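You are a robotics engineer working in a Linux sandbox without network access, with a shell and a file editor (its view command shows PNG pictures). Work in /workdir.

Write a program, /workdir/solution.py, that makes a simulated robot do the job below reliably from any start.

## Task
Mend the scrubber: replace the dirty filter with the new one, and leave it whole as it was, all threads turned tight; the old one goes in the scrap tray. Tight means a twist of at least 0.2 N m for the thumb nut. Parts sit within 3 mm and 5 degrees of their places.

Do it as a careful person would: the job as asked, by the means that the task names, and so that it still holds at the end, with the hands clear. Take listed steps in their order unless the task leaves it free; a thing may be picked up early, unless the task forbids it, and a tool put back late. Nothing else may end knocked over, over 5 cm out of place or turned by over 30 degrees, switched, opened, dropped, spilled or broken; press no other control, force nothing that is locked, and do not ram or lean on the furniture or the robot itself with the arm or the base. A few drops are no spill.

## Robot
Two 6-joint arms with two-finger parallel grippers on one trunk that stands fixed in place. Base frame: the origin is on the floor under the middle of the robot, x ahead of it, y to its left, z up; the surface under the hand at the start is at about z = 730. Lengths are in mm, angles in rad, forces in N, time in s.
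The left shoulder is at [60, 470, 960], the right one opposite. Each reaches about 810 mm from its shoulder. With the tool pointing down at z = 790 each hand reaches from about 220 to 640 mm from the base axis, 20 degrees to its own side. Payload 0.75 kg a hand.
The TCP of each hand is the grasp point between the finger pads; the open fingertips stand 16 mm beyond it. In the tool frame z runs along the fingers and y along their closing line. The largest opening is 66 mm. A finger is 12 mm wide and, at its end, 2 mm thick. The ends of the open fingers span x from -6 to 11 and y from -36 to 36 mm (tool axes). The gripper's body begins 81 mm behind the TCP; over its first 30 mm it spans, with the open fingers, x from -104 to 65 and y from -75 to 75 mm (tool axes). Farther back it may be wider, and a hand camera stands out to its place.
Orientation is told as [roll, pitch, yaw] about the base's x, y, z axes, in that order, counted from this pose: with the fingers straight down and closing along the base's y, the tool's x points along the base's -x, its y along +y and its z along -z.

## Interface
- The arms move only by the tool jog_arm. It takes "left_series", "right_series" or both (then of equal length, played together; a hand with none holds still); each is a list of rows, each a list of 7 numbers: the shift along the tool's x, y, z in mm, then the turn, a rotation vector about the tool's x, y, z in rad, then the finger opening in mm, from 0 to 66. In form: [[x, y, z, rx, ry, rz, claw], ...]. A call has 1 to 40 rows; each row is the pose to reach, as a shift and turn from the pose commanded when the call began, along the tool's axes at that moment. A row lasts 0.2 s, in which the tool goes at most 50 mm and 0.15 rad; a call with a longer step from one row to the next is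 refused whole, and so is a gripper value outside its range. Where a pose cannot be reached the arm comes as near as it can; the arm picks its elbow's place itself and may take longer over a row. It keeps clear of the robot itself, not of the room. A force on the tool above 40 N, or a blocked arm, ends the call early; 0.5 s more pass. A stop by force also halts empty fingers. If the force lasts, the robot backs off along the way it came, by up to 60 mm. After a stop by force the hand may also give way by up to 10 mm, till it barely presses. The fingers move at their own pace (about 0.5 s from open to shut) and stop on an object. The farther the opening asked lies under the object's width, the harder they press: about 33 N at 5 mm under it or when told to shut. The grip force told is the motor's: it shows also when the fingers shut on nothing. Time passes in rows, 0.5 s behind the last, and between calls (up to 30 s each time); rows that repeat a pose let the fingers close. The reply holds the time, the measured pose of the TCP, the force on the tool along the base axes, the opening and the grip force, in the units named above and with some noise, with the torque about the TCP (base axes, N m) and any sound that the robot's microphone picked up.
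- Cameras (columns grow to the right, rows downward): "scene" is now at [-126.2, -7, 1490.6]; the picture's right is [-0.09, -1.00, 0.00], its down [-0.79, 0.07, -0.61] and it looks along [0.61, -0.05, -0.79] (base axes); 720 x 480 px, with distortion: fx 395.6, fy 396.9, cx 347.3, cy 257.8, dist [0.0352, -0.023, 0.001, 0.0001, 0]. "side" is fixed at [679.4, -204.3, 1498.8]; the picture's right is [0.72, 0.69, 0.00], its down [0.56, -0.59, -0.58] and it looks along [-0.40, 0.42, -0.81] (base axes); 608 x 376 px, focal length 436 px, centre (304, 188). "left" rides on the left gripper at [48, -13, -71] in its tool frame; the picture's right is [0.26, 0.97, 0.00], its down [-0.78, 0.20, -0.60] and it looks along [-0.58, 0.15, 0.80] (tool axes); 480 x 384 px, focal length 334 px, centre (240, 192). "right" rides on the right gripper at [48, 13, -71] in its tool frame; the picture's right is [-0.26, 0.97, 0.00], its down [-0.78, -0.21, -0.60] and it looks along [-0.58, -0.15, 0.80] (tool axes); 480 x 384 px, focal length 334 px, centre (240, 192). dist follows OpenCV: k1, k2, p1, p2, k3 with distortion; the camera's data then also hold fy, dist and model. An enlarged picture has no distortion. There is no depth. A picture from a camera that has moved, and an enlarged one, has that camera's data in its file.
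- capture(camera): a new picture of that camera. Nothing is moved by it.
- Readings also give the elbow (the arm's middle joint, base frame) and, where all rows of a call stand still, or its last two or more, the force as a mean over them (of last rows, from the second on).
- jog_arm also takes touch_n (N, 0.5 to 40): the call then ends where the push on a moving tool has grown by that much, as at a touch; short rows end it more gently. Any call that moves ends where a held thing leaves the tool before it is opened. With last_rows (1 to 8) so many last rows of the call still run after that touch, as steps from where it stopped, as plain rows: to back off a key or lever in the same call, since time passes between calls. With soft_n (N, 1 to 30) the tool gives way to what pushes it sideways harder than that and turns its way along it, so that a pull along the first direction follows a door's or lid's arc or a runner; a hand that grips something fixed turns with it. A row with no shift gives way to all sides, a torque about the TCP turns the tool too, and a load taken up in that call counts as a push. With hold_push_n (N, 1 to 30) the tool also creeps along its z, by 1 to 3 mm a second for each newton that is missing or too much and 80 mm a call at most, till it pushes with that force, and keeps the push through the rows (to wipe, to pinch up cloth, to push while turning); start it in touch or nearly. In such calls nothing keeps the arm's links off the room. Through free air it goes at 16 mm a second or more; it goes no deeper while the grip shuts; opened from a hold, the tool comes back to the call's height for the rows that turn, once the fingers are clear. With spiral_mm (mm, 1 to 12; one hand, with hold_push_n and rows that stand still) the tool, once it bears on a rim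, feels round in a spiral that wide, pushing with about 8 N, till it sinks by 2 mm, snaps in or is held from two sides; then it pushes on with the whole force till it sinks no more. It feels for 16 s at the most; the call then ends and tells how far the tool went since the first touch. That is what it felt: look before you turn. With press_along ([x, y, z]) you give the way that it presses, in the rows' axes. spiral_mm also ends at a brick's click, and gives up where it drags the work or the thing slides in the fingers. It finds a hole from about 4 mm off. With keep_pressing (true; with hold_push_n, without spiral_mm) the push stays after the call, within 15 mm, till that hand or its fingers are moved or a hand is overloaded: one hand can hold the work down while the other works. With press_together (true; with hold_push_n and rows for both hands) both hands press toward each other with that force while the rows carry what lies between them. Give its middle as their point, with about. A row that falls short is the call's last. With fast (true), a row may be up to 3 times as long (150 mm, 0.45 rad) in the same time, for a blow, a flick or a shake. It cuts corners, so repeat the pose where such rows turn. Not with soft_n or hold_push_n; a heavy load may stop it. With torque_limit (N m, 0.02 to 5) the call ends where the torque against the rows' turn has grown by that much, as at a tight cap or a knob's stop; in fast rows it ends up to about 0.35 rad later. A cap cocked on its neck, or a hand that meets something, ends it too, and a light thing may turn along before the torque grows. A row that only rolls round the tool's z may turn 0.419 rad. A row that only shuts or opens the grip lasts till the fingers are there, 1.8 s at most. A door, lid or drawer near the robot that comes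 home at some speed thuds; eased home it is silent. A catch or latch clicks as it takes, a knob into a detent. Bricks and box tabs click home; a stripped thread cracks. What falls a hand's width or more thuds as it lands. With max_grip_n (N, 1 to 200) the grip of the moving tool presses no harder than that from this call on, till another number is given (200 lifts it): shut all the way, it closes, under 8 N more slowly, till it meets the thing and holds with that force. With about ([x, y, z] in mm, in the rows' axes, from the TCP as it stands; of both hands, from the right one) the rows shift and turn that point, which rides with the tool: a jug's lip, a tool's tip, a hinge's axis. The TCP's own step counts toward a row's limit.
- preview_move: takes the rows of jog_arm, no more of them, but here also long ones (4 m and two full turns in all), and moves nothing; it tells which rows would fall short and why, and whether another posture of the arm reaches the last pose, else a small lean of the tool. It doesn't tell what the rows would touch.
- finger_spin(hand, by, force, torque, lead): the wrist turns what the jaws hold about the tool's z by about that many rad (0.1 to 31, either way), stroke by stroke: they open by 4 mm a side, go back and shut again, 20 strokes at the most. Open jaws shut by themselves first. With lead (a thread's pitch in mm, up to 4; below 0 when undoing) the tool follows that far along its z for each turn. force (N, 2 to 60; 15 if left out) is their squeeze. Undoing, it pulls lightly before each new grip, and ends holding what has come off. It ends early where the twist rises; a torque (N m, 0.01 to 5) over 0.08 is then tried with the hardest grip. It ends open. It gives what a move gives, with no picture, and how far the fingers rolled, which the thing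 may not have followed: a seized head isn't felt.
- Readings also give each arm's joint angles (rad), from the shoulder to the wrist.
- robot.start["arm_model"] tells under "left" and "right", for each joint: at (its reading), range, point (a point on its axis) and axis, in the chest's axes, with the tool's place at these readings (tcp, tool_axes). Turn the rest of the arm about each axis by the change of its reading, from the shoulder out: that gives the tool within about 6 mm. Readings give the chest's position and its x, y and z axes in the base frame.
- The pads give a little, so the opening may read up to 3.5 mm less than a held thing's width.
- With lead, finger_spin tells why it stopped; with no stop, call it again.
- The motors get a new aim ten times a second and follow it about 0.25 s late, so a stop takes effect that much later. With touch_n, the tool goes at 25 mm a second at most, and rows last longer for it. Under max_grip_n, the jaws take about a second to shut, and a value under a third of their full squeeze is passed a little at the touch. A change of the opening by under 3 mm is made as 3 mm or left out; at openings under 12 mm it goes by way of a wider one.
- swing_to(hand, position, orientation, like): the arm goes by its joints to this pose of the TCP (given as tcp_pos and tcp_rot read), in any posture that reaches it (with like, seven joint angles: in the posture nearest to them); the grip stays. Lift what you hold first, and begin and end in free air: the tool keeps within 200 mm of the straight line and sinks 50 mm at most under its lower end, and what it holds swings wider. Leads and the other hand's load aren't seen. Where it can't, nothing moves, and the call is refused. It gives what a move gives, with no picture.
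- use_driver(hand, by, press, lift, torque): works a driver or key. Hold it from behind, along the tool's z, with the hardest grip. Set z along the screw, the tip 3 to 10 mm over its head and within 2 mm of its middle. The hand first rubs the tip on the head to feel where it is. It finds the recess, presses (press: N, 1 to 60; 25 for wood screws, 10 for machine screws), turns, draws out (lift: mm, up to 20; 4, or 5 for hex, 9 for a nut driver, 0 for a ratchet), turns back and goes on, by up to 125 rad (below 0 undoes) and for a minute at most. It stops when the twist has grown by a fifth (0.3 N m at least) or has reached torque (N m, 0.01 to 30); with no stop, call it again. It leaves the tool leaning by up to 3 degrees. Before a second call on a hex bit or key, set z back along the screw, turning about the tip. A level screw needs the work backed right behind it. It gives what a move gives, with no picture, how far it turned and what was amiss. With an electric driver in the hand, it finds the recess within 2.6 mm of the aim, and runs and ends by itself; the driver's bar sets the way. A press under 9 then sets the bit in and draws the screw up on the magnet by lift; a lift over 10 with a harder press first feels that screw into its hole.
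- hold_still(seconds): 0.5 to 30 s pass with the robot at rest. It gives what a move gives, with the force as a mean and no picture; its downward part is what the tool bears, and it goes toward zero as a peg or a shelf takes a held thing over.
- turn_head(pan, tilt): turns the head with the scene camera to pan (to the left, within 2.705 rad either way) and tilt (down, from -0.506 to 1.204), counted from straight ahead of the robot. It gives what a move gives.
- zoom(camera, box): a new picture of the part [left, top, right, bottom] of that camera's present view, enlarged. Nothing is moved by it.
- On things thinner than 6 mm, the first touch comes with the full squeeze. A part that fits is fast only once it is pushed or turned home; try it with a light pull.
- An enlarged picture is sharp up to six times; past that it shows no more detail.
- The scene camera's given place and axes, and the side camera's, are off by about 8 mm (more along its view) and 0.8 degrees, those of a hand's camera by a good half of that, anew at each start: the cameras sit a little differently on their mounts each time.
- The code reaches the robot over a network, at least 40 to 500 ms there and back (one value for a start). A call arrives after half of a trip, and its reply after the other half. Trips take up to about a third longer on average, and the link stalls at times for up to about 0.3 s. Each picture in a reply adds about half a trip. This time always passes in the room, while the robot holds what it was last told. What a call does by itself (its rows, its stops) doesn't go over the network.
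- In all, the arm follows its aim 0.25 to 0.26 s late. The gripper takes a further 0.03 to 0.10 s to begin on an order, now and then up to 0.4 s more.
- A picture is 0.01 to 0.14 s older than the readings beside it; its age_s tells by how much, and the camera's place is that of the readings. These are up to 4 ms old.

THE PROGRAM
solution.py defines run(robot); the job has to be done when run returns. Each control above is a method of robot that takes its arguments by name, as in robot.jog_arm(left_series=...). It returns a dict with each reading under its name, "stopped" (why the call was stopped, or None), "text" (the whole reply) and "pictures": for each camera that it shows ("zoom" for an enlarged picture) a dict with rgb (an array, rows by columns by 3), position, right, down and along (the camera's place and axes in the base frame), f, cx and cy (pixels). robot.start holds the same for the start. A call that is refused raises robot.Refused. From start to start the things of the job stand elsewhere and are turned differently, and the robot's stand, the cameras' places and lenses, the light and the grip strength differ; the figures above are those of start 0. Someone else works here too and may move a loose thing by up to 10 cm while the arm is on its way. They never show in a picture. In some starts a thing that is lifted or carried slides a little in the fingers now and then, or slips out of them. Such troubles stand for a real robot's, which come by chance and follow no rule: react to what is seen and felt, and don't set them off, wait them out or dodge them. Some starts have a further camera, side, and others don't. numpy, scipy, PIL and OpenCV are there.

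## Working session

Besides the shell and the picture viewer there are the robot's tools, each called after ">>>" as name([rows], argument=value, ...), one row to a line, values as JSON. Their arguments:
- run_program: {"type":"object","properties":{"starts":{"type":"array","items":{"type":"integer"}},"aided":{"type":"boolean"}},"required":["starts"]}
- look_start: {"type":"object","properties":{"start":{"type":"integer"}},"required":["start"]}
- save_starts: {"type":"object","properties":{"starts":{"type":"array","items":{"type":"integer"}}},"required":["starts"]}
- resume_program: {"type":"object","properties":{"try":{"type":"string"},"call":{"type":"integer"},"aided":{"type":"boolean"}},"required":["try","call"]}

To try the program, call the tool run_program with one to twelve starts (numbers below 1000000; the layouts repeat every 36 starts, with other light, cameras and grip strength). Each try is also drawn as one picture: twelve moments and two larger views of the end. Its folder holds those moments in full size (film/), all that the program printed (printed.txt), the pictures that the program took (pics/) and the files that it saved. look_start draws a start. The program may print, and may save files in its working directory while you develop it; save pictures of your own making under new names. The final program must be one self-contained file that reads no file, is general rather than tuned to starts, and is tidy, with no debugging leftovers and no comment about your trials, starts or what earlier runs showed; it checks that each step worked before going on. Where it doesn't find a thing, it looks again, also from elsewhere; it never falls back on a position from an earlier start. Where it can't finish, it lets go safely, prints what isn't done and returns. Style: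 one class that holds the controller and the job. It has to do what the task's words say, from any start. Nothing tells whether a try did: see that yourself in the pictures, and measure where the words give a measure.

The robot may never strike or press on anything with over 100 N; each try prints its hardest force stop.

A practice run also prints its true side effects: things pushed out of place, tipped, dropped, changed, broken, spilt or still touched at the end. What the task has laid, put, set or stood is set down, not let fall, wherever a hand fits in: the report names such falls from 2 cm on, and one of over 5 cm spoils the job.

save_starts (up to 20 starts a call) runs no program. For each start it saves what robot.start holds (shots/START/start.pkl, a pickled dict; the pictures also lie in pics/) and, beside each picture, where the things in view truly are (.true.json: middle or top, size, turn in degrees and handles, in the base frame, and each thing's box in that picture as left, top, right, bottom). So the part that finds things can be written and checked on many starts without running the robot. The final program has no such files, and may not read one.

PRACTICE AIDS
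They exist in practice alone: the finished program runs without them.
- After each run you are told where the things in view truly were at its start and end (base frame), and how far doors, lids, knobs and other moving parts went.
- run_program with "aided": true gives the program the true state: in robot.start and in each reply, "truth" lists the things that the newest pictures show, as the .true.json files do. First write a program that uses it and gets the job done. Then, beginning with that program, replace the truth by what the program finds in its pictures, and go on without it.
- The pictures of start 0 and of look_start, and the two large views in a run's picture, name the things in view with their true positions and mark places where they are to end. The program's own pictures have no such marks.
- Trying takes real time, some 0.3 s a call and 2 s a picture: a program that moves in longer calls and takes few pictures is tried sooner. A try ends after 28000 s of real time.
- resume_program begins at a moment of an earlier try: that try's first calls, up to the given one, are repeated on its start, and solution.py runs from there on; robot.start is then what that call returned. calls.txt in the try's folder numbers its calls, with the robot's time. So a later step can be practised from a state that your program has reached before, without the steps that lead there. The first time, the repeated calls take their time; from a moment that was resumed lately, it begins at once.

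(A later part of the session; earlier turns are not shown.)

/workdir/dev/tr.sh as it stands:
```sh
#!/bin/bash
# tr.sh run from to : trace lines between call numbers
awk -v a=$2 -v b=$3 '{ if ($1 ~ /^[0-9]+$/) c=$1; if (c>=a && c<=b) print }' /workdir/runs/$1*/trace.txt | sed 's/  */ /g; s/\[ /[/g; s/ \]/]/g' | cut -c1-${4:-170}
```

```bash
cd /workdir/dev; ./tr.sh 033_start171 715 915 200 | grep -v settle | cut -c1-190
```

```text
715 t1110 hold right nut True #171 0.59 [-0.6 -0.4 -0. 0. 0.4 -0.] [-0.9 -0.1 -2.3 0.2 -0.9 -0.]
715 t1110 sight left True #172 0.65 [0.9 0.3 0.3 -0.5 -0. 0.4] s7 [434.6 39.9 739.8] -90.1 [-3 -8 10 -20 -2 -53] [37. 0. 7.1]
716 t1112 TRUE nut 432,-1,839,93,1
717 t1114 TRUE nut 433,-2,847,93,2
717 t1114 lift 2 3.2
718 t1114 TRUE nut 433,-3,849,93,2
719 t1117 TRUE nut 431,-1,835,93,0
719 t1117 dab [0.6 -0. 1.1 1.9 1.5 0.5] [-9.3, 10.3, 6.7] h 7.0
720 t1117 hold right nut True #173 0.60 [-0. -0.1 -0. -0.3 0.2 -0.] [-1. -0.2 -2.3 -0. -0.7 -0.]
720 t1117 sight left True #174 0.63 [-0.1 0.1 0.2 -0.4 -0. 0.3] s3 [435. 39.9 739.7] -89.9 [-3 -7 9 -20 -2 -53] [36.9 -0.2 6.9]
721 t1119 TRUE nut 432,-1,839,93,1
722 t1120 TRUE nut 433,-3,845,93,2
722 t1120 lift 2 1.6
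724 t1124 TRUE nut 431,-2,835,93,0
724 t1124 dab [0.8 0.1 1.3 2. 1.7 0.6] [-5.8, 8.5, 3.4] h 6.7
725 t1124 hold right nut True #175 0.57 [-0. -0. -0. -0.2 0. 0.] [-1. -0.2 -2.3 -0.3 -0.7 -0.]
725 t1124 sight left True #176 0.63 [0.2 -0.2 0. 0.1 0.1 0.3] s1 [434.9 39.7 739.7] -89.7 [-3 -7 9 -20 -2 -53] [36.8 0. 6.7]
726 t1126 TRUE nut 432,-3,845,93,1
726 t1126 lift 1 1.8
727 t1127 TRUE nut 433,-3,847,93,1
728 t1130 TRUE nut 431,-1,835,93,0
728 t1130 dab [0.9 -1.2 0.9 1.9 1.6 0.3] [-4.2, 4.3, 2.3] h 7.1
729 t1130 hold right nut True #177 0.54 [-0.2 -0. 0. -0. 0.9 -0.] [-1.3 -0.2 -2.3 -0.3 0.2 -0.]
729 t1130 sight left True #179 0.59 [-0.2 -0. 0.9 0.1 0.1 0.5] s4 [434.7 39.8 739.7] -89.3 [-3 -6 9 -20 -2 -53] [36.8 -0.2 6.6]
730 t1134 TRUE base 433,31,794,-89,3; fan 433,32,823,-88,3; cart 433,31,804,-88,3; new 434,30,784,-88,3; nut 432,69,836,116,3 433,-2,846,93,3
730 t1134 lift 1 1.9
731 t1134 TRUE base 437,30,791,-87,5; fan 434,31,821,-86,6; cart 436,30,802,-86,6; new 437,28,782,-87,6; nut 431,68,834,118,6 434,-4,844,93,4
732 t1136 TRUE nut 436,-4,847,93,5
733 t1137 TRUE base 436,31,792,-90,6; fan 433,33,821,-89,6; cart 435,31,802,-89,6; new 437,30,783,-89,6; nut 432,70,833,115,6 431,-2,845,93,4
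734 t1140 TRUE base 435,32,791,-93,3; fan 433,33,821,-92,3; cart 435,32,802,-92,3; new 435,31,782,-93,3; nut 435,70,835,112,3 431,-2,842,92,3
734 t1140 dab [0.8 1.6 -5.5 2.3 1.6 0.3] [-6.5, 7.4, 2.7] h 13.6
735 t1140 hold right nut True #180 0.55 [-0.2 0. -0. 0.1 1. 0.] [-1.5 -0.2 -2.3 -0.1 1.2 -0.]
735 t1140 sight left False #181 0.49 [2.8 1.8 4.1 -0.2 -1. -2.7] s94 [434.7 39.8 739.7] -89.3 [-3 -6 9 -20 -2 -53] [37.9 -0.3 13.6]
736 t1142 TRUE base 442,23,791,-90,0; fan 441,23,821,-89,0; cart 442,22,802,-89,0; new 442,22,782,-89,0; nut 442,59,835,115,0 433,-4,859,92,8
736 t1142 lift 1 9.0
737 t1144 TRUE nut 433,-4,846,92,8
738 t1145 TRUE nut 433,-3,844,92,7
739 t1146 TRUE nut 432,-1,844,92,7
740 t1148 TRUE nut 433,-4,851,92,8
741 t1149 TRUE nut 431,-1,838,93,6
742 t1150 TRUE nut 432,-3,839,93,7
743 t1153 TRUE nut 432,-3,837,92,15
743 t1153 dab [-1.1 0.4 0.1 2. 1.6 -0.3] [-7.4, 9.9, 7.9] h 8.0
744 t1153 hold right nut True #182 0.48 [-0.8 -0. -0. -0.3 7.3 0.] [-2.3 -0.3 -2.3 -0.4 8.6 -0.]
>>> Trying again: the right nut has slid in the fingers.
745 t1156 TRUE nut 430,0,872,92,16
745 t1156 move [431.7 7.2 890.4] [3.3 -3.1 5.3 0.8 0.5 -0.] [2.2, -3.3, -2.5]
745 t1156 ===== 10 tighten the right nut
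746 t1156 spots scrap tray 0.14 [435.5 167.8 742.1] y3 t0.0
746 t1156 place right nut [344.4 68.8 739.7] y1 t0.0
747 t1162 TRUE nut 345,61,787,-10,4
748 t1162 hold right nut True #184 0.63 [0.6 0.4 -1.5 -0. 3.1 -0.] [-2. 0.1 -3.8 -0.4 11.7 -0.]
749 t1164 TRUE nut 342,63,777,-9,1
750 t1167 TRUE nut 341,64,746,-10,1
750 t1167 move press [341.1 68.2 763.9] [0. 0.2 -3.7 -0. 0.2 0.] [-2.9, 3.7, 14.9]
754 t1171 look left right nut True #185 0.55 [0. -0.4 -0.2 0.2 -0.1 -0.] [343.9 68.1 739.3] y0 t0.0
754 t1171 plan right nut left 0 [1.5 0. 21.8] [343.9 68.1 739.3] y0 t0.0
756 t1173 look left right nut True #186 0.73 [0.4 -0. -1.7 -0.5 0. 0.] [343.5 67.9 739.] y0 t0.0
758 t1176 look left right nut True #187 0.55 [-0.4 0.3 0.6 0.2 0. -0.] [343. 68.2 739.7] y0 t0.0
759 t1179 move [346.1 66.5 761.9] [-1.6 1.7 -0.6 0.4 0.5 0.3] [1.4, -1.3, 1.5]
763 t1184 roll J7 1.007 gap 24.6 32.9 F [-2.1, 3.3, 0.6] M 0.02 [344.7 68.9 759.5]
764 t1186 TRUE nut 341,66,757,-10,1
764 t1186 move [344.5 70.8 770.8] [0.2 -1.9 3.7 -0.5 -0.1 -0.1] [1.7, -2.1, -3.4]
765 t1186 hold right nut True #188 0.44 [-0.1 0.8 0.5 -0.3 0.1 0.] [-1.7 -0. 2.5 -0.5 -0. 0.3]
766 t1192 TRUE nut 430,-2,865,93,3
767 t1192 hold right nut True #189 0.65 [0.5 -0.1 -0.9 -0.1 0.2 -0.] [-1.2 -0.2 1.7 -0.6 0.2 0.3]
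767 t1192 sight left False #190 0.63 [11.6 9.8 5.2 -0.4 0.4 0.5] s291 [434.7 39.8 739.7] -89.3 [-3 -6 9 -20 -2 -53] [37.2 -1.3 35.2]
768 t1194 TRUE nut 433,-2,855,93,3
769 t1195 TRUE nut 430,0,849,93,2
770 t1195 hold right nut True #191 0.52 [1. 0.3 -1.1 -0.1 -1.1 -0.] [-0.2 0.1 0.5 -0.7 -0.9 0.3]
770 t1195 sight left False #192 0.63 [11.5 9.9 5.7 -0.4 0.5 0.5] s222 [434.7 39.8 739.7] -89.3 [-3 -6 9 -20 -2 -53] [34. -1.9 18.]
771 t1198 TRUE nut 430,-6,849,93,3
772 t1199 TRUE nut 428,-4,849,93,2
774 t1201 TRUE nut 428,-4,840,93,2
775 t1204 TRUE nut 428,-4,835,93,1
775 t1204 dab [0. 0.7 3.5 1.3 1.2 0.1] [5.4, -6.7, 12.2] h 4.5
776 t1204 hold right nut True #193 0.59 [-0.5 -0.3 0.8 0.3 -0.5 0.] [-0.7 -0.2 1.3 -0.4 -1.4 0.3]
776 t1204 sight left False #194 0.31 [-0.8 0.5 7.9 -0.1 -0.2 0.4] s222 [434.7 39.8 739.7] -89.3 [-3 -6 9 -20 -2 -53] [38.5 -3.1 5.3]
777 t1207 TRUE nut 428,-4,837,93,1
778 t1208 TRUE nut 430,-5,845,93,2
778 t1208 lift 2 1.2
779 t1209 TRUE nut 432,0,846,93,2
781 t1212 TRUE nut 431,-1,839,93,1
782 t1214 TRUE nut 431,-1,835,93,1
782 t1214 dab [-0.2 1. -0.2 1.3 1.1 -0.1] [-5.9, 9.7, 4.9] h 8.2
783 t1214 hold right nut True #195 0.47 [-0.3 0. -0. -0. 1.7 -0.] [-2.8 -0.6 3.9 -0.5 0.2 0.3]
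783 t1214 sight left False #196 0.28 [-0.4 -1.3 2.8 -0.4 -0.4 0.5] s222 [434.7 39.8 739.7] -89.3 [-3 -6 9 -20 -2 -53] [37.7 0.6 8.2]
784 t1217 TRUE nut 432,-2,842,93,2
784 t1217 lift 1 -1.8
785 t1218 TRUE nut 432,-2,840,93,2
786 t1219 TRUE nut 431,-1,836,93,1
787 t1222 TRUE nut 430,1,835,93,1
787 t1222 dab [1.2 -0.2 -0. 1.1 0.8 -0.1] [4.8, -7.2, 11.1] h 8.1
788 t1222 hold right nut True #197 0.52 [-0.6 0. -0. 0.2 3.2 0.] [-3.4 -0.5 3.9 -0.3 3.4 0.3]
788 t1222 sight left False #198 0.24 [-0.6 -3.1 -0.7 0.1 0.5 0.8] s222 [434.7 39.8 739.7] -89.3 [-3 -6 9 -20 -2 -53] [36.7 -0.9 8.1]
789 t1225 TRUE nut 433,-3,852,93,2
789 t1225 lift 1 8.3
790 t1226 TRUE nut 433,-1,849,93,2
791 t1227 TRUE nut 431,1,840,93,1
792 t1229 TRUE nut 432,-2,846,93,2
794 t1231 TRUE nut 428,3,837,93,0
795 t1232 TRUE nut 431,1,835,93,1
796 t1235 dab [-0.7 0.1 0. 1.1 0.9 -0.2] [-4.2, 4.5, 6.6] h 8.1
797 t1235 hold right nut True #199 0.51 [-0. 0. -0. 0.2 0.3 0.] [-3.4 -0.5 3.9 -0.1 3.8 0.3]
797 t1235 sight left False #200 0.58 [11.7 10. 5.7 -0.4 0.5 0.7] s129 [434.7 39.8 739.7] -89.3 [-3 -6 9 -20 -2 -53] [36.6 1. 8.1]
798 t1238 TRUE nut 433,-1,843,93,2
798 t1238 lift 1 0.3
799 t1239 TRUE nut 433,-1,845,93,2
800 t1240 TRUE nut 432,-1,838,93,1
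801 t1243 TRUE nut 432,0,835,93,1
801 t1243 dab [-0.5 0.5 -0. 1. 0.8 0.2] [-7.3, 10.4, 3.3] h 8.1
802 t1243 hold right nut True #201 0.50 [-0.1 0.1 -0. 0.2 0.2 -0.] [-3.5 -0.5 3.9 0.1 4. 0.3]
802 t1243 sight left False #202 0.57 [12. 10. 5.9 -0.3 0.5 0.7] s118 [434.7 39.8 739.7] -89.3 [-3 -6 9 -20 -2 -53] [37.9 0.8 8.1]
804 t1247 TRUE nut 433,-2,843,93,2
804 t1247 lift 2 0.0
805 t1248 TRUE nut 431,0,843,93,1
806 t1249 TRUE nut 430,2,841,93,0
807 t1252 TRUE nut 429,3,837,93,0
807 t1252 dab [1.2 -0.6 -1.4 0.4 0.3 -0.1] [1.9, -2.0, 1.4] h 9.4
808 t1252 hold right nut True #203 0.49 [0.1 -0.1 0. -0.1 -0.3 0.] [-3.4 -0.5 3.9 0. 3.7 0.3]
808 t1252 sight left False #204 0.62 [11.8 10. 5.6 -0.4 0.5 0.7] s111 [434.7 39.8 739.7] -89.3 [-3 -6 9 -20 -2 -53] [34.6 -1.2 9.4]
809 t1254 TRUE nut 431,2,841,93,0
810 t1256 TRUE nut 431,2,844,93,0
810 t1256 lift 2 -0.1
811 t1257 TRUE nut 431,0,844,93,2
812 t1258 TRUE nut 430,0,841,93,2
813 t1259 TRUE nut 432,-2,843,93,2
814 t1262 TRUE nut 432,-1,835,93,1
814 t1262 dab [-1.6 1.6 0.1 1.7 1.7 0.1] [-7.4, 9.7, 8.4] h 8.1
815 t1262 hold right nut True #205 0.49 [0.1 0.1 -0. 0.2 -0.5 -0.] [-3.3 -0.4 3.9 0.2 3.2 0.2]
815 t1262 sight left False #206 0.61 [12.3 10.9 6.3 0. 0.5 0.4] s103 [434.7 39.8 739.7] -89.3 [-3 -6 9 -20 -2 -53] [38.7 1.3 8.]
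816 t1265 TRUE nut 433,-3,843,93,2
816 t1265 lift 1 -0.7
817 t1266 TRUE nut 429,1,841,93,1
818 t1267 TRUE nut 434,-1,848,93,2
819 t1269 TRUE nut 433,1,840,93,1
821 t1271 TRUE nut 430,3,835,93,0
823 t1275 TRUE nut 431,1,835,93,0
823 t1275 dab [1. 0.3 0.3 1.5 0.8 -0.2] [-7.1, 7.7, 3.6] h 7.8
824 t1275 hold right nut True #207 0.47 [0.1 0.1 -0. 0.5 -0.5 -0.] [-3.2 -0.3 3.9 0.7 2.7 0.2]
824 t1275 sight left False #208 0.59 [12.3 9.8 5.7 -0.2 0.4 1.1] s89 [434.7 39.8 739.7] -89.3 [-3 -6 9 -20 -2 -53] [36. -0.2 7.8]
825 t1278 TRUE nut 432,1,843,93,1
825 t1278 lift 1 -0.1
826 t1279 TRUE nut 430,2,837,93,0
827 t1280 TRUE nut 432,-3,848,93,2
828 t1282 TRUE nut 432,-1,850,93,2
830 t1284 TRUE nut 430,0,842,93,1
831 t1287 TRUE nut 429,1,835,93,0
831 t1287 dab [0.7 -0.2 0.3 1.3 0.9 0.1] [4.7, -7.3, 14.2] h 7.7
832 t1287 hold right nut True #209 0.51 [0.6 0. -0. 0.2 -2.7 0.] [-2.6 -0.3 3.9 0.9 -0.1 0.2]
832 t1287 sight left False #210 0.59 [12.3 10. 5.7 -0.4 0.5 1.1] s94 [434.7 39.8 739.7] -89.3 [-3 -6 9 -20 -2 -53] [35.4 -1.5 7.7]
833 t1290 TRUE nut 430,2,839,93,0
834 t1291 TRUE nut 431,1,844,93,1
834 t1291 lift 2 0.7
835 t1292 TRUE nut 434,-3,851,93,2
836 t1294 TRUE nut 433,-1,847,93,2
837 t1295 TRUE nut 432,-1,849,93,1
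838 t1297 TRUE nut 431,1,835,93,0
838 t1297 dab [1.1 -1.2 0.3 1.5 1. -0.1] [-7.5, 10.6, 9.2] h 7.8
839 t1297 hold right nut True #211 0.49 [-0.3 0.1 -0. 0.3 1. 0.] [-2.9 -0.2 3.9 1.2 0.9 0.2]
839 t1297 sight left False #212 0.60 [12.5 9.9 5.4 -0.4 0.5 1.2] s88 [434.7 39.8 739.7] -89.3 [-3 -6 9 -20 -2 -53] [35.8 0.1 7.8]
>>> Trying again: the right nut did not find its stud.
840 t1302 TRUE nut 430,3,867,93,1
840 t1302 move [432.7 9.6 881.8] [1.4 -2.4 7.6 0.5 0.7 -0.1] [-0.2, 0.1, -3.6]
840 t1302 ===== 10 tighten the right nut
841 t1303 TRUE nut 432,-2,868,93,3
842 t1303 hold right nut True #213 0.58 [1.3 0.4 -1.7 -0.1 -0.1 -0.] [-1.6 0.2 2.1 1.1 0.8 0.2]
842 t1303 sight left False #214 0.63 [12.4 10.4 5.3 -0.3 0.4 0.7] s78 [434.7 39.8 739.7] -89.3 [-3 -6 9 -20 -2 -53] [37.9 0.4 39.]
843 t1305 TRUE nut 431,-1,849,93,1
844 t1305 hold right nut True #215 0.56 [-0. -0.1 0. -0.2 0.1 0.] [-1.7 0.1 2.1 0.9 0.9 0.2]
844 t1305 sight left False #216 0.61 [12.5 10.1 5.8 -0.3 0.5 1.1] s79 [434.7 39.8 739.7] -89.3 [-3 -6 9 -20 -2 -53] [36.7 -0.1 19.8]
845 t1307 TRUE nut 429,-3,846,93,1
846 t1308 TRUE nut 430,-4,848,93,1
847 t1310 TRUE nut 426,1,835,93,1
848 t1311 TRUE nut 428,-2,835,93,0
849 t1313 dab [0.2 -0.1 2. 1.2 1. -0.] [2.7, -2.1, 10.0] h 6.1
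850 t1313 hold right nut True #217 0.57 [0.7 -0. -0.4 -0.4 -1.8 0.] [-0.9 0.1 1.8 0.5 -0.9 0.2]
850 t1313 sight left False #218 0.61 [12.6 10.2 6. -0.2 0.5 1.1] s77 [434.7 39.8 739.7] -89.3 [-3 -6 9 -20 -2 -53] [36.5 -3.9 5.7]
851 t1316 TRUE nut 429,-3,844,93,1
851 t1316 lift 1 0.4
852 t1317 TRUE nut 433,-4,851,93,2
853 t1318 TRUE nut 432,0,843,93,1
855 t1321 TRUE nut 433,-2,847,93,2
856 t1323 TRUE nut 433,-2,835,93,1
856 t1323 dab [-1.3 1.2 -0. 1.8 1.7 0.1] [-1.2, 1.9, 10.8] h 8.1
857 t1323 hold right nut True #219 0.48 [-0.2 -0.1 -0. 0.1 0.2 0.] [-2.6 -0.4 4.1 0.6 -0.8 0.2]
857 t1323 sight left False #220 0.60 [12.9 10.5 6.2 -0. 0.4 0.9] s73 [434.7 39.8 739.7] -89.3 [-3 -6 9 -20 -2 -53] [38. 1.9 8.1]
858 t1326 TRUE fan 441,21,821,-88,0; nut 432,-2,837,93,1
859 t1327 TRUE nut 433,-3,844,93,2
859 t1327 lift 2 0.3
860 t1328 TRUE nut 432,-2,847,93,1
861 t1330 TRUE nut 432,-1,843,93,1
863 t1333 TRUE nut 431,0,835,93,0
863 t1333 dab [0.1 0. -0.1 1.5 1. 0.] [-4.9, 5.9, 6.9] h 8.1
864 t1333 hold right nut True #221 0.48 [-0.5 0.1 -0. 0.3 2. 0.] [-3.1 -0.3 4.1 0.9 1.2 0.2]
864 t1333 sight left False #222 0.59 [12.9 9.8 5.5 -0.3 0.5 1.3] s71 [434.7 39.8 739.7] -89.3 [-3 -6 9 -20 -2 -53] [37. 0.3 8.1]
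865 t1336 TRUE nut 432,0,838,93,0
866 t1337 TRUE nut 433,0,843,93,1
866 t1337 lift 2 -0.8
867 t1338 TRUE nut 432,2,835,93,0
868 t1340 TRUE nut 433,-1,848,93,1
869 t1342 TRUE nut 431,1,835,93,0
869 t1342 dab [0.4 -0.4 -0.1 1.5 1. -0.1] [-8.7, 9.7, -1.0] h 8.2
870 t1342 hold right nut True #223 0.51 [-0.1 0.1 0. 0.3 0.6 0.] [-3.2 -0.3 4.1 1.2 1.8 0.2]
870 t1342 sight left False #224 0.60 [12.8 10.1 5.8 -0.3 0.5 1.3] s69 [434.7 39.8 739.7] -89.3 [-3 -6 9 -20 -2 -53] [36.2 -0.1 8.2]
871 t1344 TRUE nut 432,-2,846,93,1
871 t1344 lift 1 3.1
872 t1345 TRUE nut 432,-1,843,93,1
873 t1348 TRUE nut 430,0,835,93,0
873 t1348 dab [0.9 0. 0.1 1.6 1.1 -0.2] [6.1, -7.3, 12.0] h 8.0
874 t1348 hold right nut True #225 0.50 [0. -0. -0. 0.1 0.3 -0.] [-3.1 -0.3 4.1 1.3 2.1 0.2]
874 t1348 sight left False #226 0.60 [12.9 10.2 5.9 -0.3 0.5 1.3] s68 [434.7 39.8 739.7] -89.3 [-3 -6 9 -20 -2 -53] [37.4 -0.3 8.]
875 t1350 TRUE nut 431,-1,846,93,1
875 t1350 lift 1 3.0
877 t1352 TRUE nut 434,-1,852,93,2
878 t1355 TRUE nut 432,2,835,93,1
878 t1355 dab [-1.3 -0.4 -0.1 1.1 1.2 -0.2] [-7.7, 9.1, 5.6] h 8.1
879 t1355 hold right nut True #227 0.48 [0.1 0. 0. 0. -1. 0.] [-3. -0.3 4.1 1.3 1.2 0.2]
879 t1355 sight left False #228 0.61 [12.7 9.9 5.5 -0.4 0.5 1.3] s67 [434.7 39.8 739.7] -89.3 [-3 -6 9 -20 -2 -53] [35. 1.5 8.1]
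880 t1357 TRUE nut 432,2,838,93,1
881 t1358 TRUE nut 433,1,844,93,1
881 t1358 lift 2 0.7
882 t1360 TRUE nut 431,-1,844,93,1
884 t1362 TRUE nut 435,-3,851,93,2
885 t1363 TRUE nut 431,-1,849,93,1
886 t1365 TRUE nut 434,-3,852,93,2
887 t1366 TRUE nut 431,-2,849,93,1
888 t1369 TRUE nut 429,0,835,93,1
888 t1369 dab [1. -0.6 -0.1 1. 0.8 -0.1] [-7.5, 10.4, 8.5] h 8.2
889 t1369 hold right nut True #229 0.49 [0.3 0. -0. 0. -1.2 -0.] [-2.7 -0.3 4. 1.3 -0.1 0.2]
889 t1369 sight left False #230 0.60 [12.8 9.9 5.6 -0.4 0.5 1.4] s64 [434.7 39.8 739.7] -89.3 [-3 -6 9 -20 -2 -53] [36. -1.5 8.1]
890 t1371 TRUE nut 430,0,839,93,0
891 t1372 TRUE nut 429,1,836,93,1
892 t1374 TRUE nut 430,-1,844,93,1
892 t1374 lift 3 0.8
893 t1375 TRUE nut 433,0,846,93,1
894 t1376 TRUE nut 435,0,850,93,1
896 t1379 TRUE nut 432,-1,847,93,1
897 t1380 TRUE nut 434,-1,851,93,2
898 t1383 TRUE nut 432,1,835,93,1
898 t1383 dab [-0. 0.3 0.1 1.4 1.6 0.1] [5.5, -6.4, 15.4] h 8.0
899 t1383 hold right nut True #231 0.50 [-0.1 0. -0. 0. 0.2 0.] [-2.8 -0.2 4. 1.3 0.2 0.2]
899 t1383 sight left False #232 0.59 [12.9 10.4 5.6 -0.2 0.5 1.3] s61 [434.7 39.8 739.7] -89.3 [-3 -6 9 -20 -2 -53] [36.2 1.2 8.]
900 t1385 TRUE nut 434,-2,846,93,1
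900 t1385 lift 1 2.8
901 t1387 TRUE nut 430,0,845,93,1
903 t1389 TRUE nut 432,-1,846,93,1
904 t1392 TRUE base 442,21,791,-89,0; nut 431,0,835,93,1
904 t1392 dab [-0.9 0.8 0.1 1.3 1.3 0.] [-1.2, 1.6, 12.1] h 8.0
905 t1392 hold right nut True #233 0.47 [-0.3 0. 0. 0.1 1.4 -0.] [-3.1 -0.2 4. 1.5 1.5 0.2]
905 t1392 sight left False #234 0.60 [13.1 10.2 5.8 -0.3 0.5 1.4] s61 [434.7 39.8 739.7] -89.3 [-3 -6 9 -20 -2 -53] [37.2 0.4 8.]
907 t1396 TRUE nut 432,-1,844,93,1
907 t1396 lift 2 0.6
908 t1397 TRUE nut 432,-2,847,93,1
910 t1401 TRUE nut 432,0,835,93,0
910 t1401 dab [0.3 0.1 0.1 1.3 1.1 0.] [-7.8, 10.6, 10.1] h 8.0
911 t1401 hold right nut True #235 0.48 [-0.1 0. 0. 0.2 0.5 0.] [-3.2 -0.2 4.1 1.7 2. 0.2]
911 t1401 sight left False #236 0.60 [13. 10.2 5.8 -0.4 0.5 1.4] s61 [434.7 39.8 739.7] -89.3 [-3 -6 9 -20 -2 -53] [36.9 0.9 8.]
>>> Trying again: the right nut did not find its stud.
912 t1404 TRUE nut 432,1,874,93,2
912 t1404 move [434.1 7.7 888.4] [0.6 -1.4 1. 1.2 1. -0.1] [5.1, -7.3, -0.8]
912 t1404 ===== 10 tighten the right nut
913 t1406 TRUE nut 431,2,853,93,1
914 t1406 hold right nut True #237 0.50 [0.7 0. -0.5 -0.2 0.8 0.] [-2.5 -0.1 3.5 1.5 2.8 0.2]
914 t1406 sight left False #238 0.64 [12.8 10.1 5.8 -0.4 0.6 1.5] s59 [434.7 39.8 739.7] -89.3 [-3 -6 9 -20 -2 -53] [34.5 -0.4 25.8]
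```

```bash
cd /workdir/dev; ./tr.sh 033_start171 690 716 200 | cut -c1-190; ./tr.sh 033_start171 1125 1400 200 | grep -v "TRUE nut" | cut -c1-170 | head -150
```

```text
691 t1074 look left right nut True #162 0.72 [0.3 -0.6 -1.5 -0.3 0.3 -0.] [344.8 67.4 739.1] y1 t0.0
692 t1077 settle 1 True [1.6 -0.4 3.2 -0.2 -0.2 -0.3]
693 t1077 look left right nut True #163 0.51 [-0.2 0.6 0.3 0.3 0.2 0.] [344.5 68. 739.7] y1 t0.0
694 t1080 move [345.5 68.6 761.5] [0.5 -0.7 -0.2 -0.2 -0.4 -0.1] [-1.3, 1.1, 1.6]
695 t1081 roll J7 1.014 gap 24.8 33.1 F [-1.0, 2.4, 7.3] M 0.0 [346.3 67.9 761.2]
696 t1082 TRUE nut 343,65,760,-8,0
696 t1082 move [347.1 67.5 775.4] [-0.8 0.5 0.9 0.3 0.2 0.] [3.2, -3.8, -3.1]
697 t1082 hold right nut True #164 0.50 [0.8 0.1 -0.1 0.1 -0.4 -0.] [-1. 0.1 0.1 0.1 -0.4 -0.]
698 t1088 TRUE nut 431,0,862,93,4
699 t1088 hold right nut True #165 0.59 [-0.5 -0. -2.1 0.3 1.9 0.] [-1.5 0.1 -1.9 0.4 1.5 -0.]
699 t1088 sight left True #166 0.72 [1.1 -0.5 -1.2 -0.1 -1. -0.] s15 [434.3 39. 739.9] -90.4 [-4 -6 7 -16 -3 -53] [35.2 0.5 33.1]
700 t1090 TRUE nut 431,-1,850,94,3
700 t1090 settle 1 True [-0.3 -1. -1.6 2.5 2.1 -0.2]
701 t1090 hold right nut True #167 0.55 [-0.1 0. -0.2 0. 0.5 0.] [-1.6 0.1 -2.1 0.4 2. -0.]
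701 t1090 sight left True #168 0.69 [-0.1 -0.2 -0.2 -0.2 -0.6 0.1] s8 [434. 40. 739.9] -90.5 [-3 -8 10 -17 -2 -53] [36.5 1.2 21.5]
702 t1092 TRUE nut 428,-3,846,94,3
702 t1092 settle 1 True [-0.6 0.7 -1.3 0.5 0.1 -0.1]
704 t1095 TRUE nut 426,0,847,94,2
705 t1096 TRUE nut 428,-2,849,94,3
705 t1096 settle 2 True [-0.1 -0.3 -2.6 -0.1 0.1 -0.1]
706 t1099 TRUE nut 428,-4,837,94,5
706 t1099 dab [-1.3 2.4 -0. 1.6 1.7 -0.] [-4.2, 7.3, 6.5] h 8.1
707 t1099 hold right nut True #169 0.48 [0.5 -0. 0.9 -0.1 -3.3 0.] [-1. 0.1 -1.2 0.2 -1.3 -0.]
707 t1099 sight left True #170 0.68 [0. 0.2 -0.5 -0.1 -0.6 0.2] s6 [433.8 40.6 740.] -90.4 [-3 -10 12 -19 -1 -52] [39.6 -2.2 9.1]
709 t1102 TRUE nut 427,-4,842,93,4
709 t1102 lift 2 -1.7
710 t1104 TRUE nut 432,-5,844,93,3
711 t1105 TRUE nut 430,-2,843,93,3
711 t1105 settle 2 True [1.8 -0.1 0.6 -0.2 -0.3 0.]
713 t1107 settle 1 True [0.6 1. 0.4 0.1 -0. -0.]
714 t1110 TRUE cart 431,34,796,-90,0; nut 431,-2,835,93,0
714 t1110 dab [0.5 0.3 0.7 1.9 1.4 0.4] [1.9, -2.6, 11.5] h 7.3
715 t1110 hold right nut True #171 0.59 [-0.6 -0.4 -0. 0. 0.4 -0.] [-0.9 -0.1 -2.3 0.2 -0.9 -0.]
715 t1110 sight left True #172 0.65 [0.9 0.3 0.3 -0.5 -0. 0.4] s7 [434.6 39.9 739.8] -90.1 [-3 -8 10 -20 -2 -53] [37. 0. 7.1]
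716 t1112 TRUE nut 432,-1,839,93,1
1126 t1708 dab [1.2 -1. -0.3 6.3 4.8 0.] [-3.6, 3.3, 6.7] h 8.6
1127 t1708 hold right nut True #308 0.57 [-0. -0. -0. -0.1 -0. 0.] [-0.5 0.6 0.9 1.9 -1.5 0.2]
1127 t1708 sight left False #309 0.70 [9.7 0.4 -1.3 0.8 -3.1 -4.6] s114 [446.2 25.2 739.5] -88.3 [-3 4 8 -17 -11 -52] [37.6 1.4 8.6]
>>> Trying again: the right nut did not find its stud.
1128 t1712 move [447.5 -9.4 893.] [-0. -0.1 -0.2 1.7 1.5 0.] [3.1, -5.1, -2.0]
1128 t1712 ===== 10 tighten the right nut
1130 t1713 hold right nut True #310 0.56 [-0.5 -0.1 0.5 -0.1 0.6 -0.] [-1. 0.5 1.4 1.8 -0.9 0.2]
1130 t1713 sight left True #311 0.62 [9.7 0.6 0.3 0.9 -1.9 -5.1] s46 [445. 23.8 739.4] -93.2 [-6 2 15 -22 5 -54] [30.5 6.1 41.7]
1131 t1715 settle 1 True [1.7 -2.4 3.7 5.5 4.2 -0.3]
1132 t1715 hold right nut True #312 0.55 [-0.1 -0. 0. -0.5 0. -0.] [-1.1 0.5 1.4 1.3 -0.8 0.2]
1132 t1715 sight left False #313 0.72 [0.5 0.3 -1.6 0.6 -2.6 0.4] s101 [445. 23.8 739.4] -93.2 [-6 2 15 -22 5 -54] [35.6 -0.2 16.5]
1133 t1718 settle 1 True [-0.2 -0.1 -0.1 -0.1 -0.1 0.1]
1135 t1720 settle 1 True [0.2 -0.7 1.4 -0.5 -0.1 0.1]
1136 t1723 dab [1.8 -2.7 0.8 4.4 3.8 0.1] [2.3, -3.0, 11.3] h 7.4
1137 t1723 hold right nut True #314 0.56 [-0.1 0. -0.3 0.2 1.6 0.] [-1.2 0.6 1.1 1.6 0.8 0.2]
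1137 t1723 sight left False #315 0.72 [0.5 0.6 -1.6 0.6 -2.5 0.2] s91 [445. 23.8 739.4] -93.2 [-6 2 15 -22 5 -54] [36.1 -4.4 7.2]
1140 t1728 lift 3 3.9
1142 t1730 settle 2 True [-0.6 1.2 -1.6 0.2 0.2 0.1]
1145 t1734 settle 2 True [0.3 -1. 3.1 -0.5 -0.3 0.1]
1146 t1737 dab [0.5 -0.7 -0.2 5.2 4.1 -0.] [-6.4, 8.2, 7.7] h 8.5
1147 t1737 hold right nut True #316 0.60 [-0.2 -0.2 0. -0.3 1. 0.] [-1.9 0.3 1.9 1.3 1.8 0.2]
1147 t1737 sight left True #317 0.72 [0.4 0.4 -1.1 0.2 -1.6 0.3] s36 [444.2 26.8 739.4] -93.1 [-5 -1 20 -27 13 -54] [38. 0.9 8.7]
1149 t1740 lift 2 0.7
1151 t1744 dab [0. 0.5 -0.6 4.5 4.1 0.2] [-7.6, 9.2, 5.1] h 8.8
1152 t1744 hold right nut True #318 0.60 [0. -0.1 0. -0.3 -0.1 -0.] [-1.9 0.2 1.9 1. 1.7 0.2]
1152 t1744 sight left True #319 0.69 [0.1 -0.1 -1. 0.2 -1.1 0.3] s20 [443.6 28.5 739.5] -92.9 [-5 -3 22 -30 17 -55] [38.4 1.5 9.1]
1155 t1748 lift 3 1.3
1157 t1752 dab [-0. -0.2 -0.6 4.3 4. 0.3] [-8.7, 8.9, 5.4] h 8.9
1158 t1752 hold right nut True #320 0.53 [-0. -0.1 0. -0.3 0. 0.] [-1.9 0.2 1.9 0.7 1.8 0.2]
1158 t1752 sight left True #321 0.71 [0.3 -0. -0.9 0.3 -1.2 0.2] s27 [443. 29.9 739.5] -92.9 [-4 -5 24 -33 22 -55] [37.5 1.6 9.1]
1160 t1755 lift 2 0.0
1162 t1759 dab [-0.8 0.5 -1.1 4.2 4.1 0.3] [-3.4, 4.7, 6.0] h 9.3
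1163 t1759 hold right nut True #322 0.57 [-0. 0. 0. 0. 0.1 0.] [-1.9 0.2 1.9 0.7 1.9 0.2]
1163 t1759 sight left True #323 0.70 [-0. 0. -0.4 0.4 -1.2 0.3] s27 [442.4 31.4 739.5] -92.8 [-4 -6 26 -35 25 -55] [39.3 2.5 9.2]
1166 t1764 lift 3 2.8
1169 t1768 settle 3 True [-0.4 -1. 1.3 -0.5 -0.3 -0.1]
1171 t1771 TRUE base 442,16,790,-92,4; fan 441,18,820,-91,4; cart 442,17,801,-91,4; new 443,15,781,-91,4; nut 439,-16,843,92,4
1171 t1771 dab [1.9 -2.7 1.2 3. 2.4 -0.1] [-7.4, 8.6, -1.5] h 6.9
1172 t1771 hold right nut True #324 0.62 [0.3 -0. 0. 0.2 -3.6 -0.] [-1.6 0.2 1.9 0.9 -1.7 0.2]
1172 t1771 sight left True #325 0.64 [-1.1 0.7 0.6 1.1 -0.9 1.] s42 [441.5 33.3 739.6] -92.2 [-3 -6 27 -34 29 -56] [34.5 -1.9 6.1]
1174 t1775 TRUE base 440,18,790,-93,4; fan 440,20,819,-92,4; cart 440,19,800,-92,4; new 441,18,781,-92,4; nut 441,57,832,113,4 437,-14,842,7,4
1174 t1775 roll J7 1.262 gap 24.8 33.3 F [-3.2, 4.7, 1.4] M 0.01 [437.6 2.3 848.6]
1175 t1776 TRUE fan 438,20,819,-92,4; new 439,18,780,-92,4
1178 t1780 lift 2 2.6
1180 t1781 sight left False #326 0.59 [-3.1 -4.2 -1.2 -0.1 -0.6 -0.9] s65 [441.5 33.3 739.6] -92.2 [-3 -6 27 -34 29 -56] 
1180 t1781 rise None exp 5.76 #328 0.29 [-0.2 -1.2 7.2 0.2 0. 0.]
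>>> Trying again: the right nut is not seen on its stud.
1182 t1788 move [436.4 2.4 905.] [1.5 -1.6 -0.9 1.8 1.3 -0.] [6.6, -8.8, 0.8]
1184 t1794 sight left False #330 0.66 [-5. -6.9 -3.7 -0.1 -0.8 -0.7] s51 [441.5 33.3 739.6] -92.2 [-3 -6 27 -34 29 -56] 
1186 t1799 sight left True #332 0.61 [-5. -5.1 -2.4 0.1 -0.7 -0.5] s16 [436.7 39.5 739.] -92.6 [-3 -7 24 -35 35 -56] 
1186 t1799 ===== 10 tighten the right nut
1188 t1804 sight left True #333 0.63 [1.3 0.7 0.6 -0.1 -0.5 -0.4] s6 [437.3 39.6 738.8] -92.9 [-3 -5 24 -37 37 -56] 
1191 t1809 settle 3 True [-0.1 -2.2 0.8 1.9 1.9 0.1]
1192 t1809 sight left True #334 0.60 [0.8 0.3 0.1 -0.1 -0.4 -0.4] s5 [437.4 39.7 738.7] -93.2 [-3 -5 25 -38 38 -56] 
1193 t1809 sight left True #335 0.58 [0.1 0. -0. -0.2 -0.2 0.] s2 [437.6 39.8 738.7] -93.2 [-3 -5 25 -39 38 -55] 
1193 t1809 rise 5.68 exp 5.76 #336 0.57 [-0.3 -0.2 -0.1 0. -0.1 0.]
1196 t1816 settle 2 True [0.9 -0.3 1.2 1.5 1.1 -0.]
1198 t1818 roll J7 2.744 gap 24.8 33.3 F [2.3, -1.1, 0.1] M 0.01 [435.4 6. 845.6]
1200 t1823 TRUE base 437,19,790,-93,3; fan 436,20,819,-92,3; cart 437,20,800,-92,3; new 437,18,781,-92,3; nut 438,57,832,112,3 434,-15,840,52,3
1200 t1823 roll J7 -2.736 gap 24.8 33.1 F [-0.5, -2.4, 4.9] M 0.0 [431.5 3.9 843.5]
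1203 t1826 lift 1 -0.4
1205 t1830 sight left True #337 0.61 [-0.8 -2.5 0. -0.2 -0.1 -0.] s13 [436.4 40.6 738.7] -93.3 [-4 -4 23 -40 38 -57] 
1205 t1830 rise 6.27 exp 4.89 #338 0.55 [0.1 -0.6 1.4 0.1 0. -0.]
1209 t1836 settle 3 True [-0.1 -0.6 -0.4 1.4 1.3 -0.1]
1211 t1838 roll J7 2.745 gap 24.8 33.4 F [3.3, -4.1, 1.1] M 0.03 [433.6 7.3 846.2]
1213 t1842 roll J7 -2.731 gap 24.8 33.2 F [1.9, -5.4, 10.4] M 0.04 [430.9 3.5 843.9]
1214 t1844 TRUE base 435,20,789,-94,4; fan 435,22,819,-93,4; cart 435,21,800,-93,4; nut 437,59,831,112,4 432,-13,840,96,4
1217 t1848 lift 3 3.9
1219 t1851 sight left True #339 0.64 [-0.4 -1.7 0.1 -0.1 -0.1 -0.7] s10 [435.4 41.1 738.7] -93.7 [-4 -4 23 -41 38 -56] 
1219 t1851 rise 4.97 exp 4.02 #340 0.61 [0.2 -0.4 0.9 0. -0. -0.]
1223 t1857 settle 3 True [0.8 -0.9 1.7 0.9 0.9 0.1]
1225 t1859 roll J7 2.746 gap 24.8 33.0 F [6.4, -8.5, 7.9] M 0.03 [431.6 7.7 846.6]
1227 t1864 TRUE base 435,20,790,-95,2; fan 435,21,820,-94,2; cart 435,20,801,-94,2; new 435,19,781,-94,2; nut 438,57,833,111,2 431,-14,839,141,2
1227 t1864 roll J7 -2.740 gap 24.8 32.9 F [4.7, -8.0, 12.3] M 0.05 [429.3 5. 844.7]
1229 t1866 TRUE base 435,21,789,-95,4; fan 434,22,819,-94,4; cart 435,22,800,-94,4; new 435,20,780,-94,4; nut 437,59,831,110,4 430,-12,839,140,4
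1230 t1868 lift 1 -1.4
1232 t1871 sight left True #342 0.61 [-0.4 -1. 0.3 0. -0.1 -1.5] s10 [434.8 41.5 738.9] -94.4 [-4 -3 22 -41 38 -56] 
1232 t1871 rise 3.3 exp 3.15 #343 0.55 [-0.3 -1.1 0.2 0.1 -0.1 -0.]
1236 t1880 settle 3 True [0.3 0.1 -1.8 1.2 1.2 -0.4]
1238 t1882 roll J7 2.753 gap 24.6 33.7 F [-6.5, 8.3, 0.0] M 0.05 [431.2 5.5 850.6]
1240 t1884 settle 1 True [-0.4 -0.1 -1. 1.4 0.9 0.1]
1242 t1886 roll J7 2.748 gap 24.8 33.4 F [-0.6, -1.0, 3.4] M -0.01 [431. 6.2 846.1]
1244 t1891 TRUE cart 434,20,800,-93,3; nut 431,-14,838,-174,3
1244 t1891 roll J7 -2.731 gap 24.8 32.4 F [-1.0, -0.1, 10.4] M 0.01 [430.3 4.8 844.2]
1248 t1896 lift 2 2.3
1250 t1900 sight left True #345 0.60 [0.6 -0.5 -0. -0.1 -0.1 0.3] s2 [434.7 41.2 738.9] -94.2 [-5 -3 22 -41 38 -56] 
1250 t1900 rise 1.74 exp 2.27 #346 0.56 [-0.2 -0.6 -0.5 0.1 0.1 0.]
1252 t1906 settle 1 True [1. 0.3 -1.9 0.9 0.7 0.]
1254 t1908 roll J7 2.745 gap 24.8 32.9 F [1.6, -3.6, 5.2] M 0.02 [430.8 7.5 848.9]
1256 t1912 roll J7 -2.740 gap 24.8 33.3 F [-6.4, 5.6, 4.5] M 0.02 [429.7 5.3 847.3]
1259 t1916 lift 1 0.1
1261 t1920 sight left True #348 0.59 [0.1 -0.1 0.2 0. -0.1 -0.2] s1 [434.5 41.3 738.9] -94.3 [-5 -3 22 -42 38 -56] 
1261 t1920 rise 1.01 exp 1.40 #349 0.54 [-0.3 -0.3 -0.4 0.1 -0.1 0.]
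1264 t1927 roll J7 2.758 gap 24.6 32.6 F [3.0, -3.3, -0.3] M -0.04 [429.5 9.3 839.8]
1270 t1934 settle 4 True [0.9 -0.5 0.8 0.5 0.4 -0.1]
1272 t1936 roll J7 2.765 gap 24.6 32.8 F [1.8, -2.3, 1.3] M 0.02 [430.7 7.1 842.4]
1274 t1941 TRUE base 433,19,790,-95,3; new 433,19,780,-94,3; nut 429,-14,836,-86,3
1274 t1941 roll J7 -2.737 gap 24.8 33.3 F [0.5, -3.2, 9.1] M 0.01 [428.4 4.9 840.4]
1278 t1946 lift 2 4.1
1280 t1949 sight left True #350 0.63 [-0.3 -1.2 -0. -0.1 -0. -0.8] s7 [434. 41.7 738.8] -94.9 [-5 -2 21 -42 37 -57] 
1280 t1949 rise 1.27 exp 0.53 #351 0.60 [0.2 -0.5 0.7 0. -0. -0.]
1285 t1956 settle 4 True [1. -0.5 -0.2 0.5 0.2 0.]
1287 t1959 roll J7 2.746 gap 24.6 32.8 F [6.5, -7.5, 7.9] M 0.0 [429.7 7.8 844.2]
1289 t1962 TRUE fan 432,22,819,-94,4; cart 432,21,800,-94,4; nut 428,-12,836,113,4
1289 t1962 roll J7 -0.047 gap 24.8 32.6 F [8.0, -10.3, 10.4] M 0.01 [430.2 3.6 843.9]
1290 t1963 TRUE base 433,21,790,-95,4
1293 t1967 lift 2 -0.4
1295 t1970 sight left True #352 0.64 [-0.2 -0.4 0.1 0.2 -0. -0.2] s1 [433.7 41.9 738.8] -95.0 [-5 -2 21 -42 38 -57] 
1295 t1970 rise -0.13 exp 0.08 #353 0.61 [-0.2 -0.5 -0.2 -0. -0.1 -0.]
1297 t1973 settle 1 True [0.6 0.3 -2.3 0.8 0.5 -0.]
1299 t1975 roll J7 2.744 gap 24.6 33.2 F [-3.1, 1.2, 0.3] M 0.03 [429.8 8. 850.3]
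1302 t1979 settle 1 True [0.5 -0.3 1.9 0.1 0.1 -0.1]
1304 t1981 roll J7 2.749 gap 24.6 32.7 F [3.1, -5.2, 1.4] M 0.01 [429.4 9.2 840.8]
1306 t1984 settle 1 True [-0. -0.2 -1.5 0.3 0.3 -0.1]
1308 t1986 TRUE base 433,19,789,-94,4
1308 t1986 roll J7 2.747 gap 24.6 32.7 F [-2.0, 0.3, 3.3] M 0.02 [429.9 8.1 845.6]
1309 t1987 TRUE fan 432,20,819,-93,3; cart 433,19,800,-93,3; nut 435,57,832,112,3 430,-15,836,114,3
1310 t1988 roll J7 2.547 gap 24.6 33.4 F [-5.2, 6.6, 4.3] M 0.11 [430.7 6.5 845.5]
1311 t1989 roll J7 2.354 gap 24.6 33.2 F [3.7, -4.1, 10.2] M 0.05 [431.2 7. 845.3]
1312 t1991 roll J7 2.159 gap 24.6 32.9 F [2.9, -5.2, 10.8] M 0.1 [431.8 7.2 845.2]
1313 t1992 roll J7 1.966 gap 24.6 32.8 F [4.3, -6.3, 10.0] M 0.24 [432.3 7.1 845.1]
1314 t1993 roll J7 1.907 gap 24.6 32.9 F [1.5, -2.4, 7.5] M 0.24 [432.2 7.2 845.1]
1315 t1995 roll J7 1.843 gap 24.4 33.1 F [0.8, -1.2, 6.8] M 0.18 [432.4 7.4 845.2]
1316 t1996 roll J7 1.786 gap 24.6 32.8 F [-1.0, 0.0, 6.3] M 0.19 [432.6 7.5 845.1]
1317 t1997 roll J7 1.724 gap 24.6 32.3 F [7.9, -9.7, 11.9] M 0.19 [432.6 7.4 844.6]
1318 t1999 roll J7 1.665 gap 24.6 33.3 F [8.3, -9.8, 11.0] M 0.26 [432.8 7.5 844.5]
1319 t2000 roll J7 1.610 gap 24.6 33.0 F [7.3, -9.8, 10.7] M 0.28 [433.4 7.6 844.4]
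1319 t2000 wrench 0.243
1323 t2006 lift 2 -0.6
1325 t2007 sight left True #354 0.63 [1.4 0.3 -0.1 0.1 -0.2 -0.3] s5 [433.7 41.3 738.7] -95.2 [-6 -3 22 -42 38 -57] 
1325 t2007 rise -0.2 exp 0.00 #355 0.55 [0.3 -0.2 -0.2 0. 0. -0.]
1329 t2013 settle 3 True [0.3 0. -0.7 0.4 0.5 0.1]
1331 t2015 roll J7 2.740 gap 24.8 32.9 F [7.0, -8.3, 6.9] M -0.01 [429.6 7. 845.9]
1333 t2017 TRUE base 433,19,790,-96,3
1333 t2017 roll J7 2.553 gap 24.4 33.2 F [3.3, -3.8, 9.2] M 0.19 [430.4 5.9 844.5]
1334 t2018 TRUE fan 433,20,819,-95,3; cart 433,20,800,-95,3; nut 437,57,832,110,3 429,-14,836,63,3
1334 t2018 roll J7 2.494 gap 24.6 32.6 F [2.7, -2.0, 8.4] M 0.18 [430.3 6.2 844.4]
1335 t2020 roll J7 2.438 gap 24.6 33.0 F [0.9, -1.7, 9.2] M 0.21 [430.4 6.2 844.3]
1336 t2021 TRUE new 434,18,780,-96,4; nut 429,-14,836,61,4
1336 t2021 roll J7 2.377 gap 24.6 33.0 F [-7.0, 8.7, 3.3] M 0.27 [430.5 6.3 844.3]
1337 t2022 TRUE base 435,18,789,-98,4; fan 434,20,819,-97,4; cart 435,19,800,-97,4
1337 t2022 roll J7 2.320 gap 24.6 33.3 F [3.9, -4.7, 10.6] M 0.26 [430.7 6.2 844.3]
1338 t2024 roll J7 2.258 gap 24.4 33.3 F [-0.6, 0.5, 4.9] M 0.27 [430.8 6.4 844.2]
1339 t2025 TRUE new 435,17,780,-98,4
1339 t2025 roll J7 2.203 gap 24.4 32.9 F [1.7, -0.3, 7.4] M 0.28 [431. 6.5 844.3]
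1339 t2025 wrench 0.270
1342 t2030 lift 2 -1.0
1344 t2031 sight left False #356 0.60 [1.2 2.3 -0. 0. -0. -3.] s60 [433.7 41.3 738.7] -95.2 [-6 -3 22 -42 38 -57] 
1344 t2031 rise -1.07 exp 0.00 #358 0.55 [0.5 -0.1 -1.1 -0. 0.1 0.]
1349 t2039 settle 4 True [-0.3 -0.1 0.4 0.2 0.2 -0.1]
```

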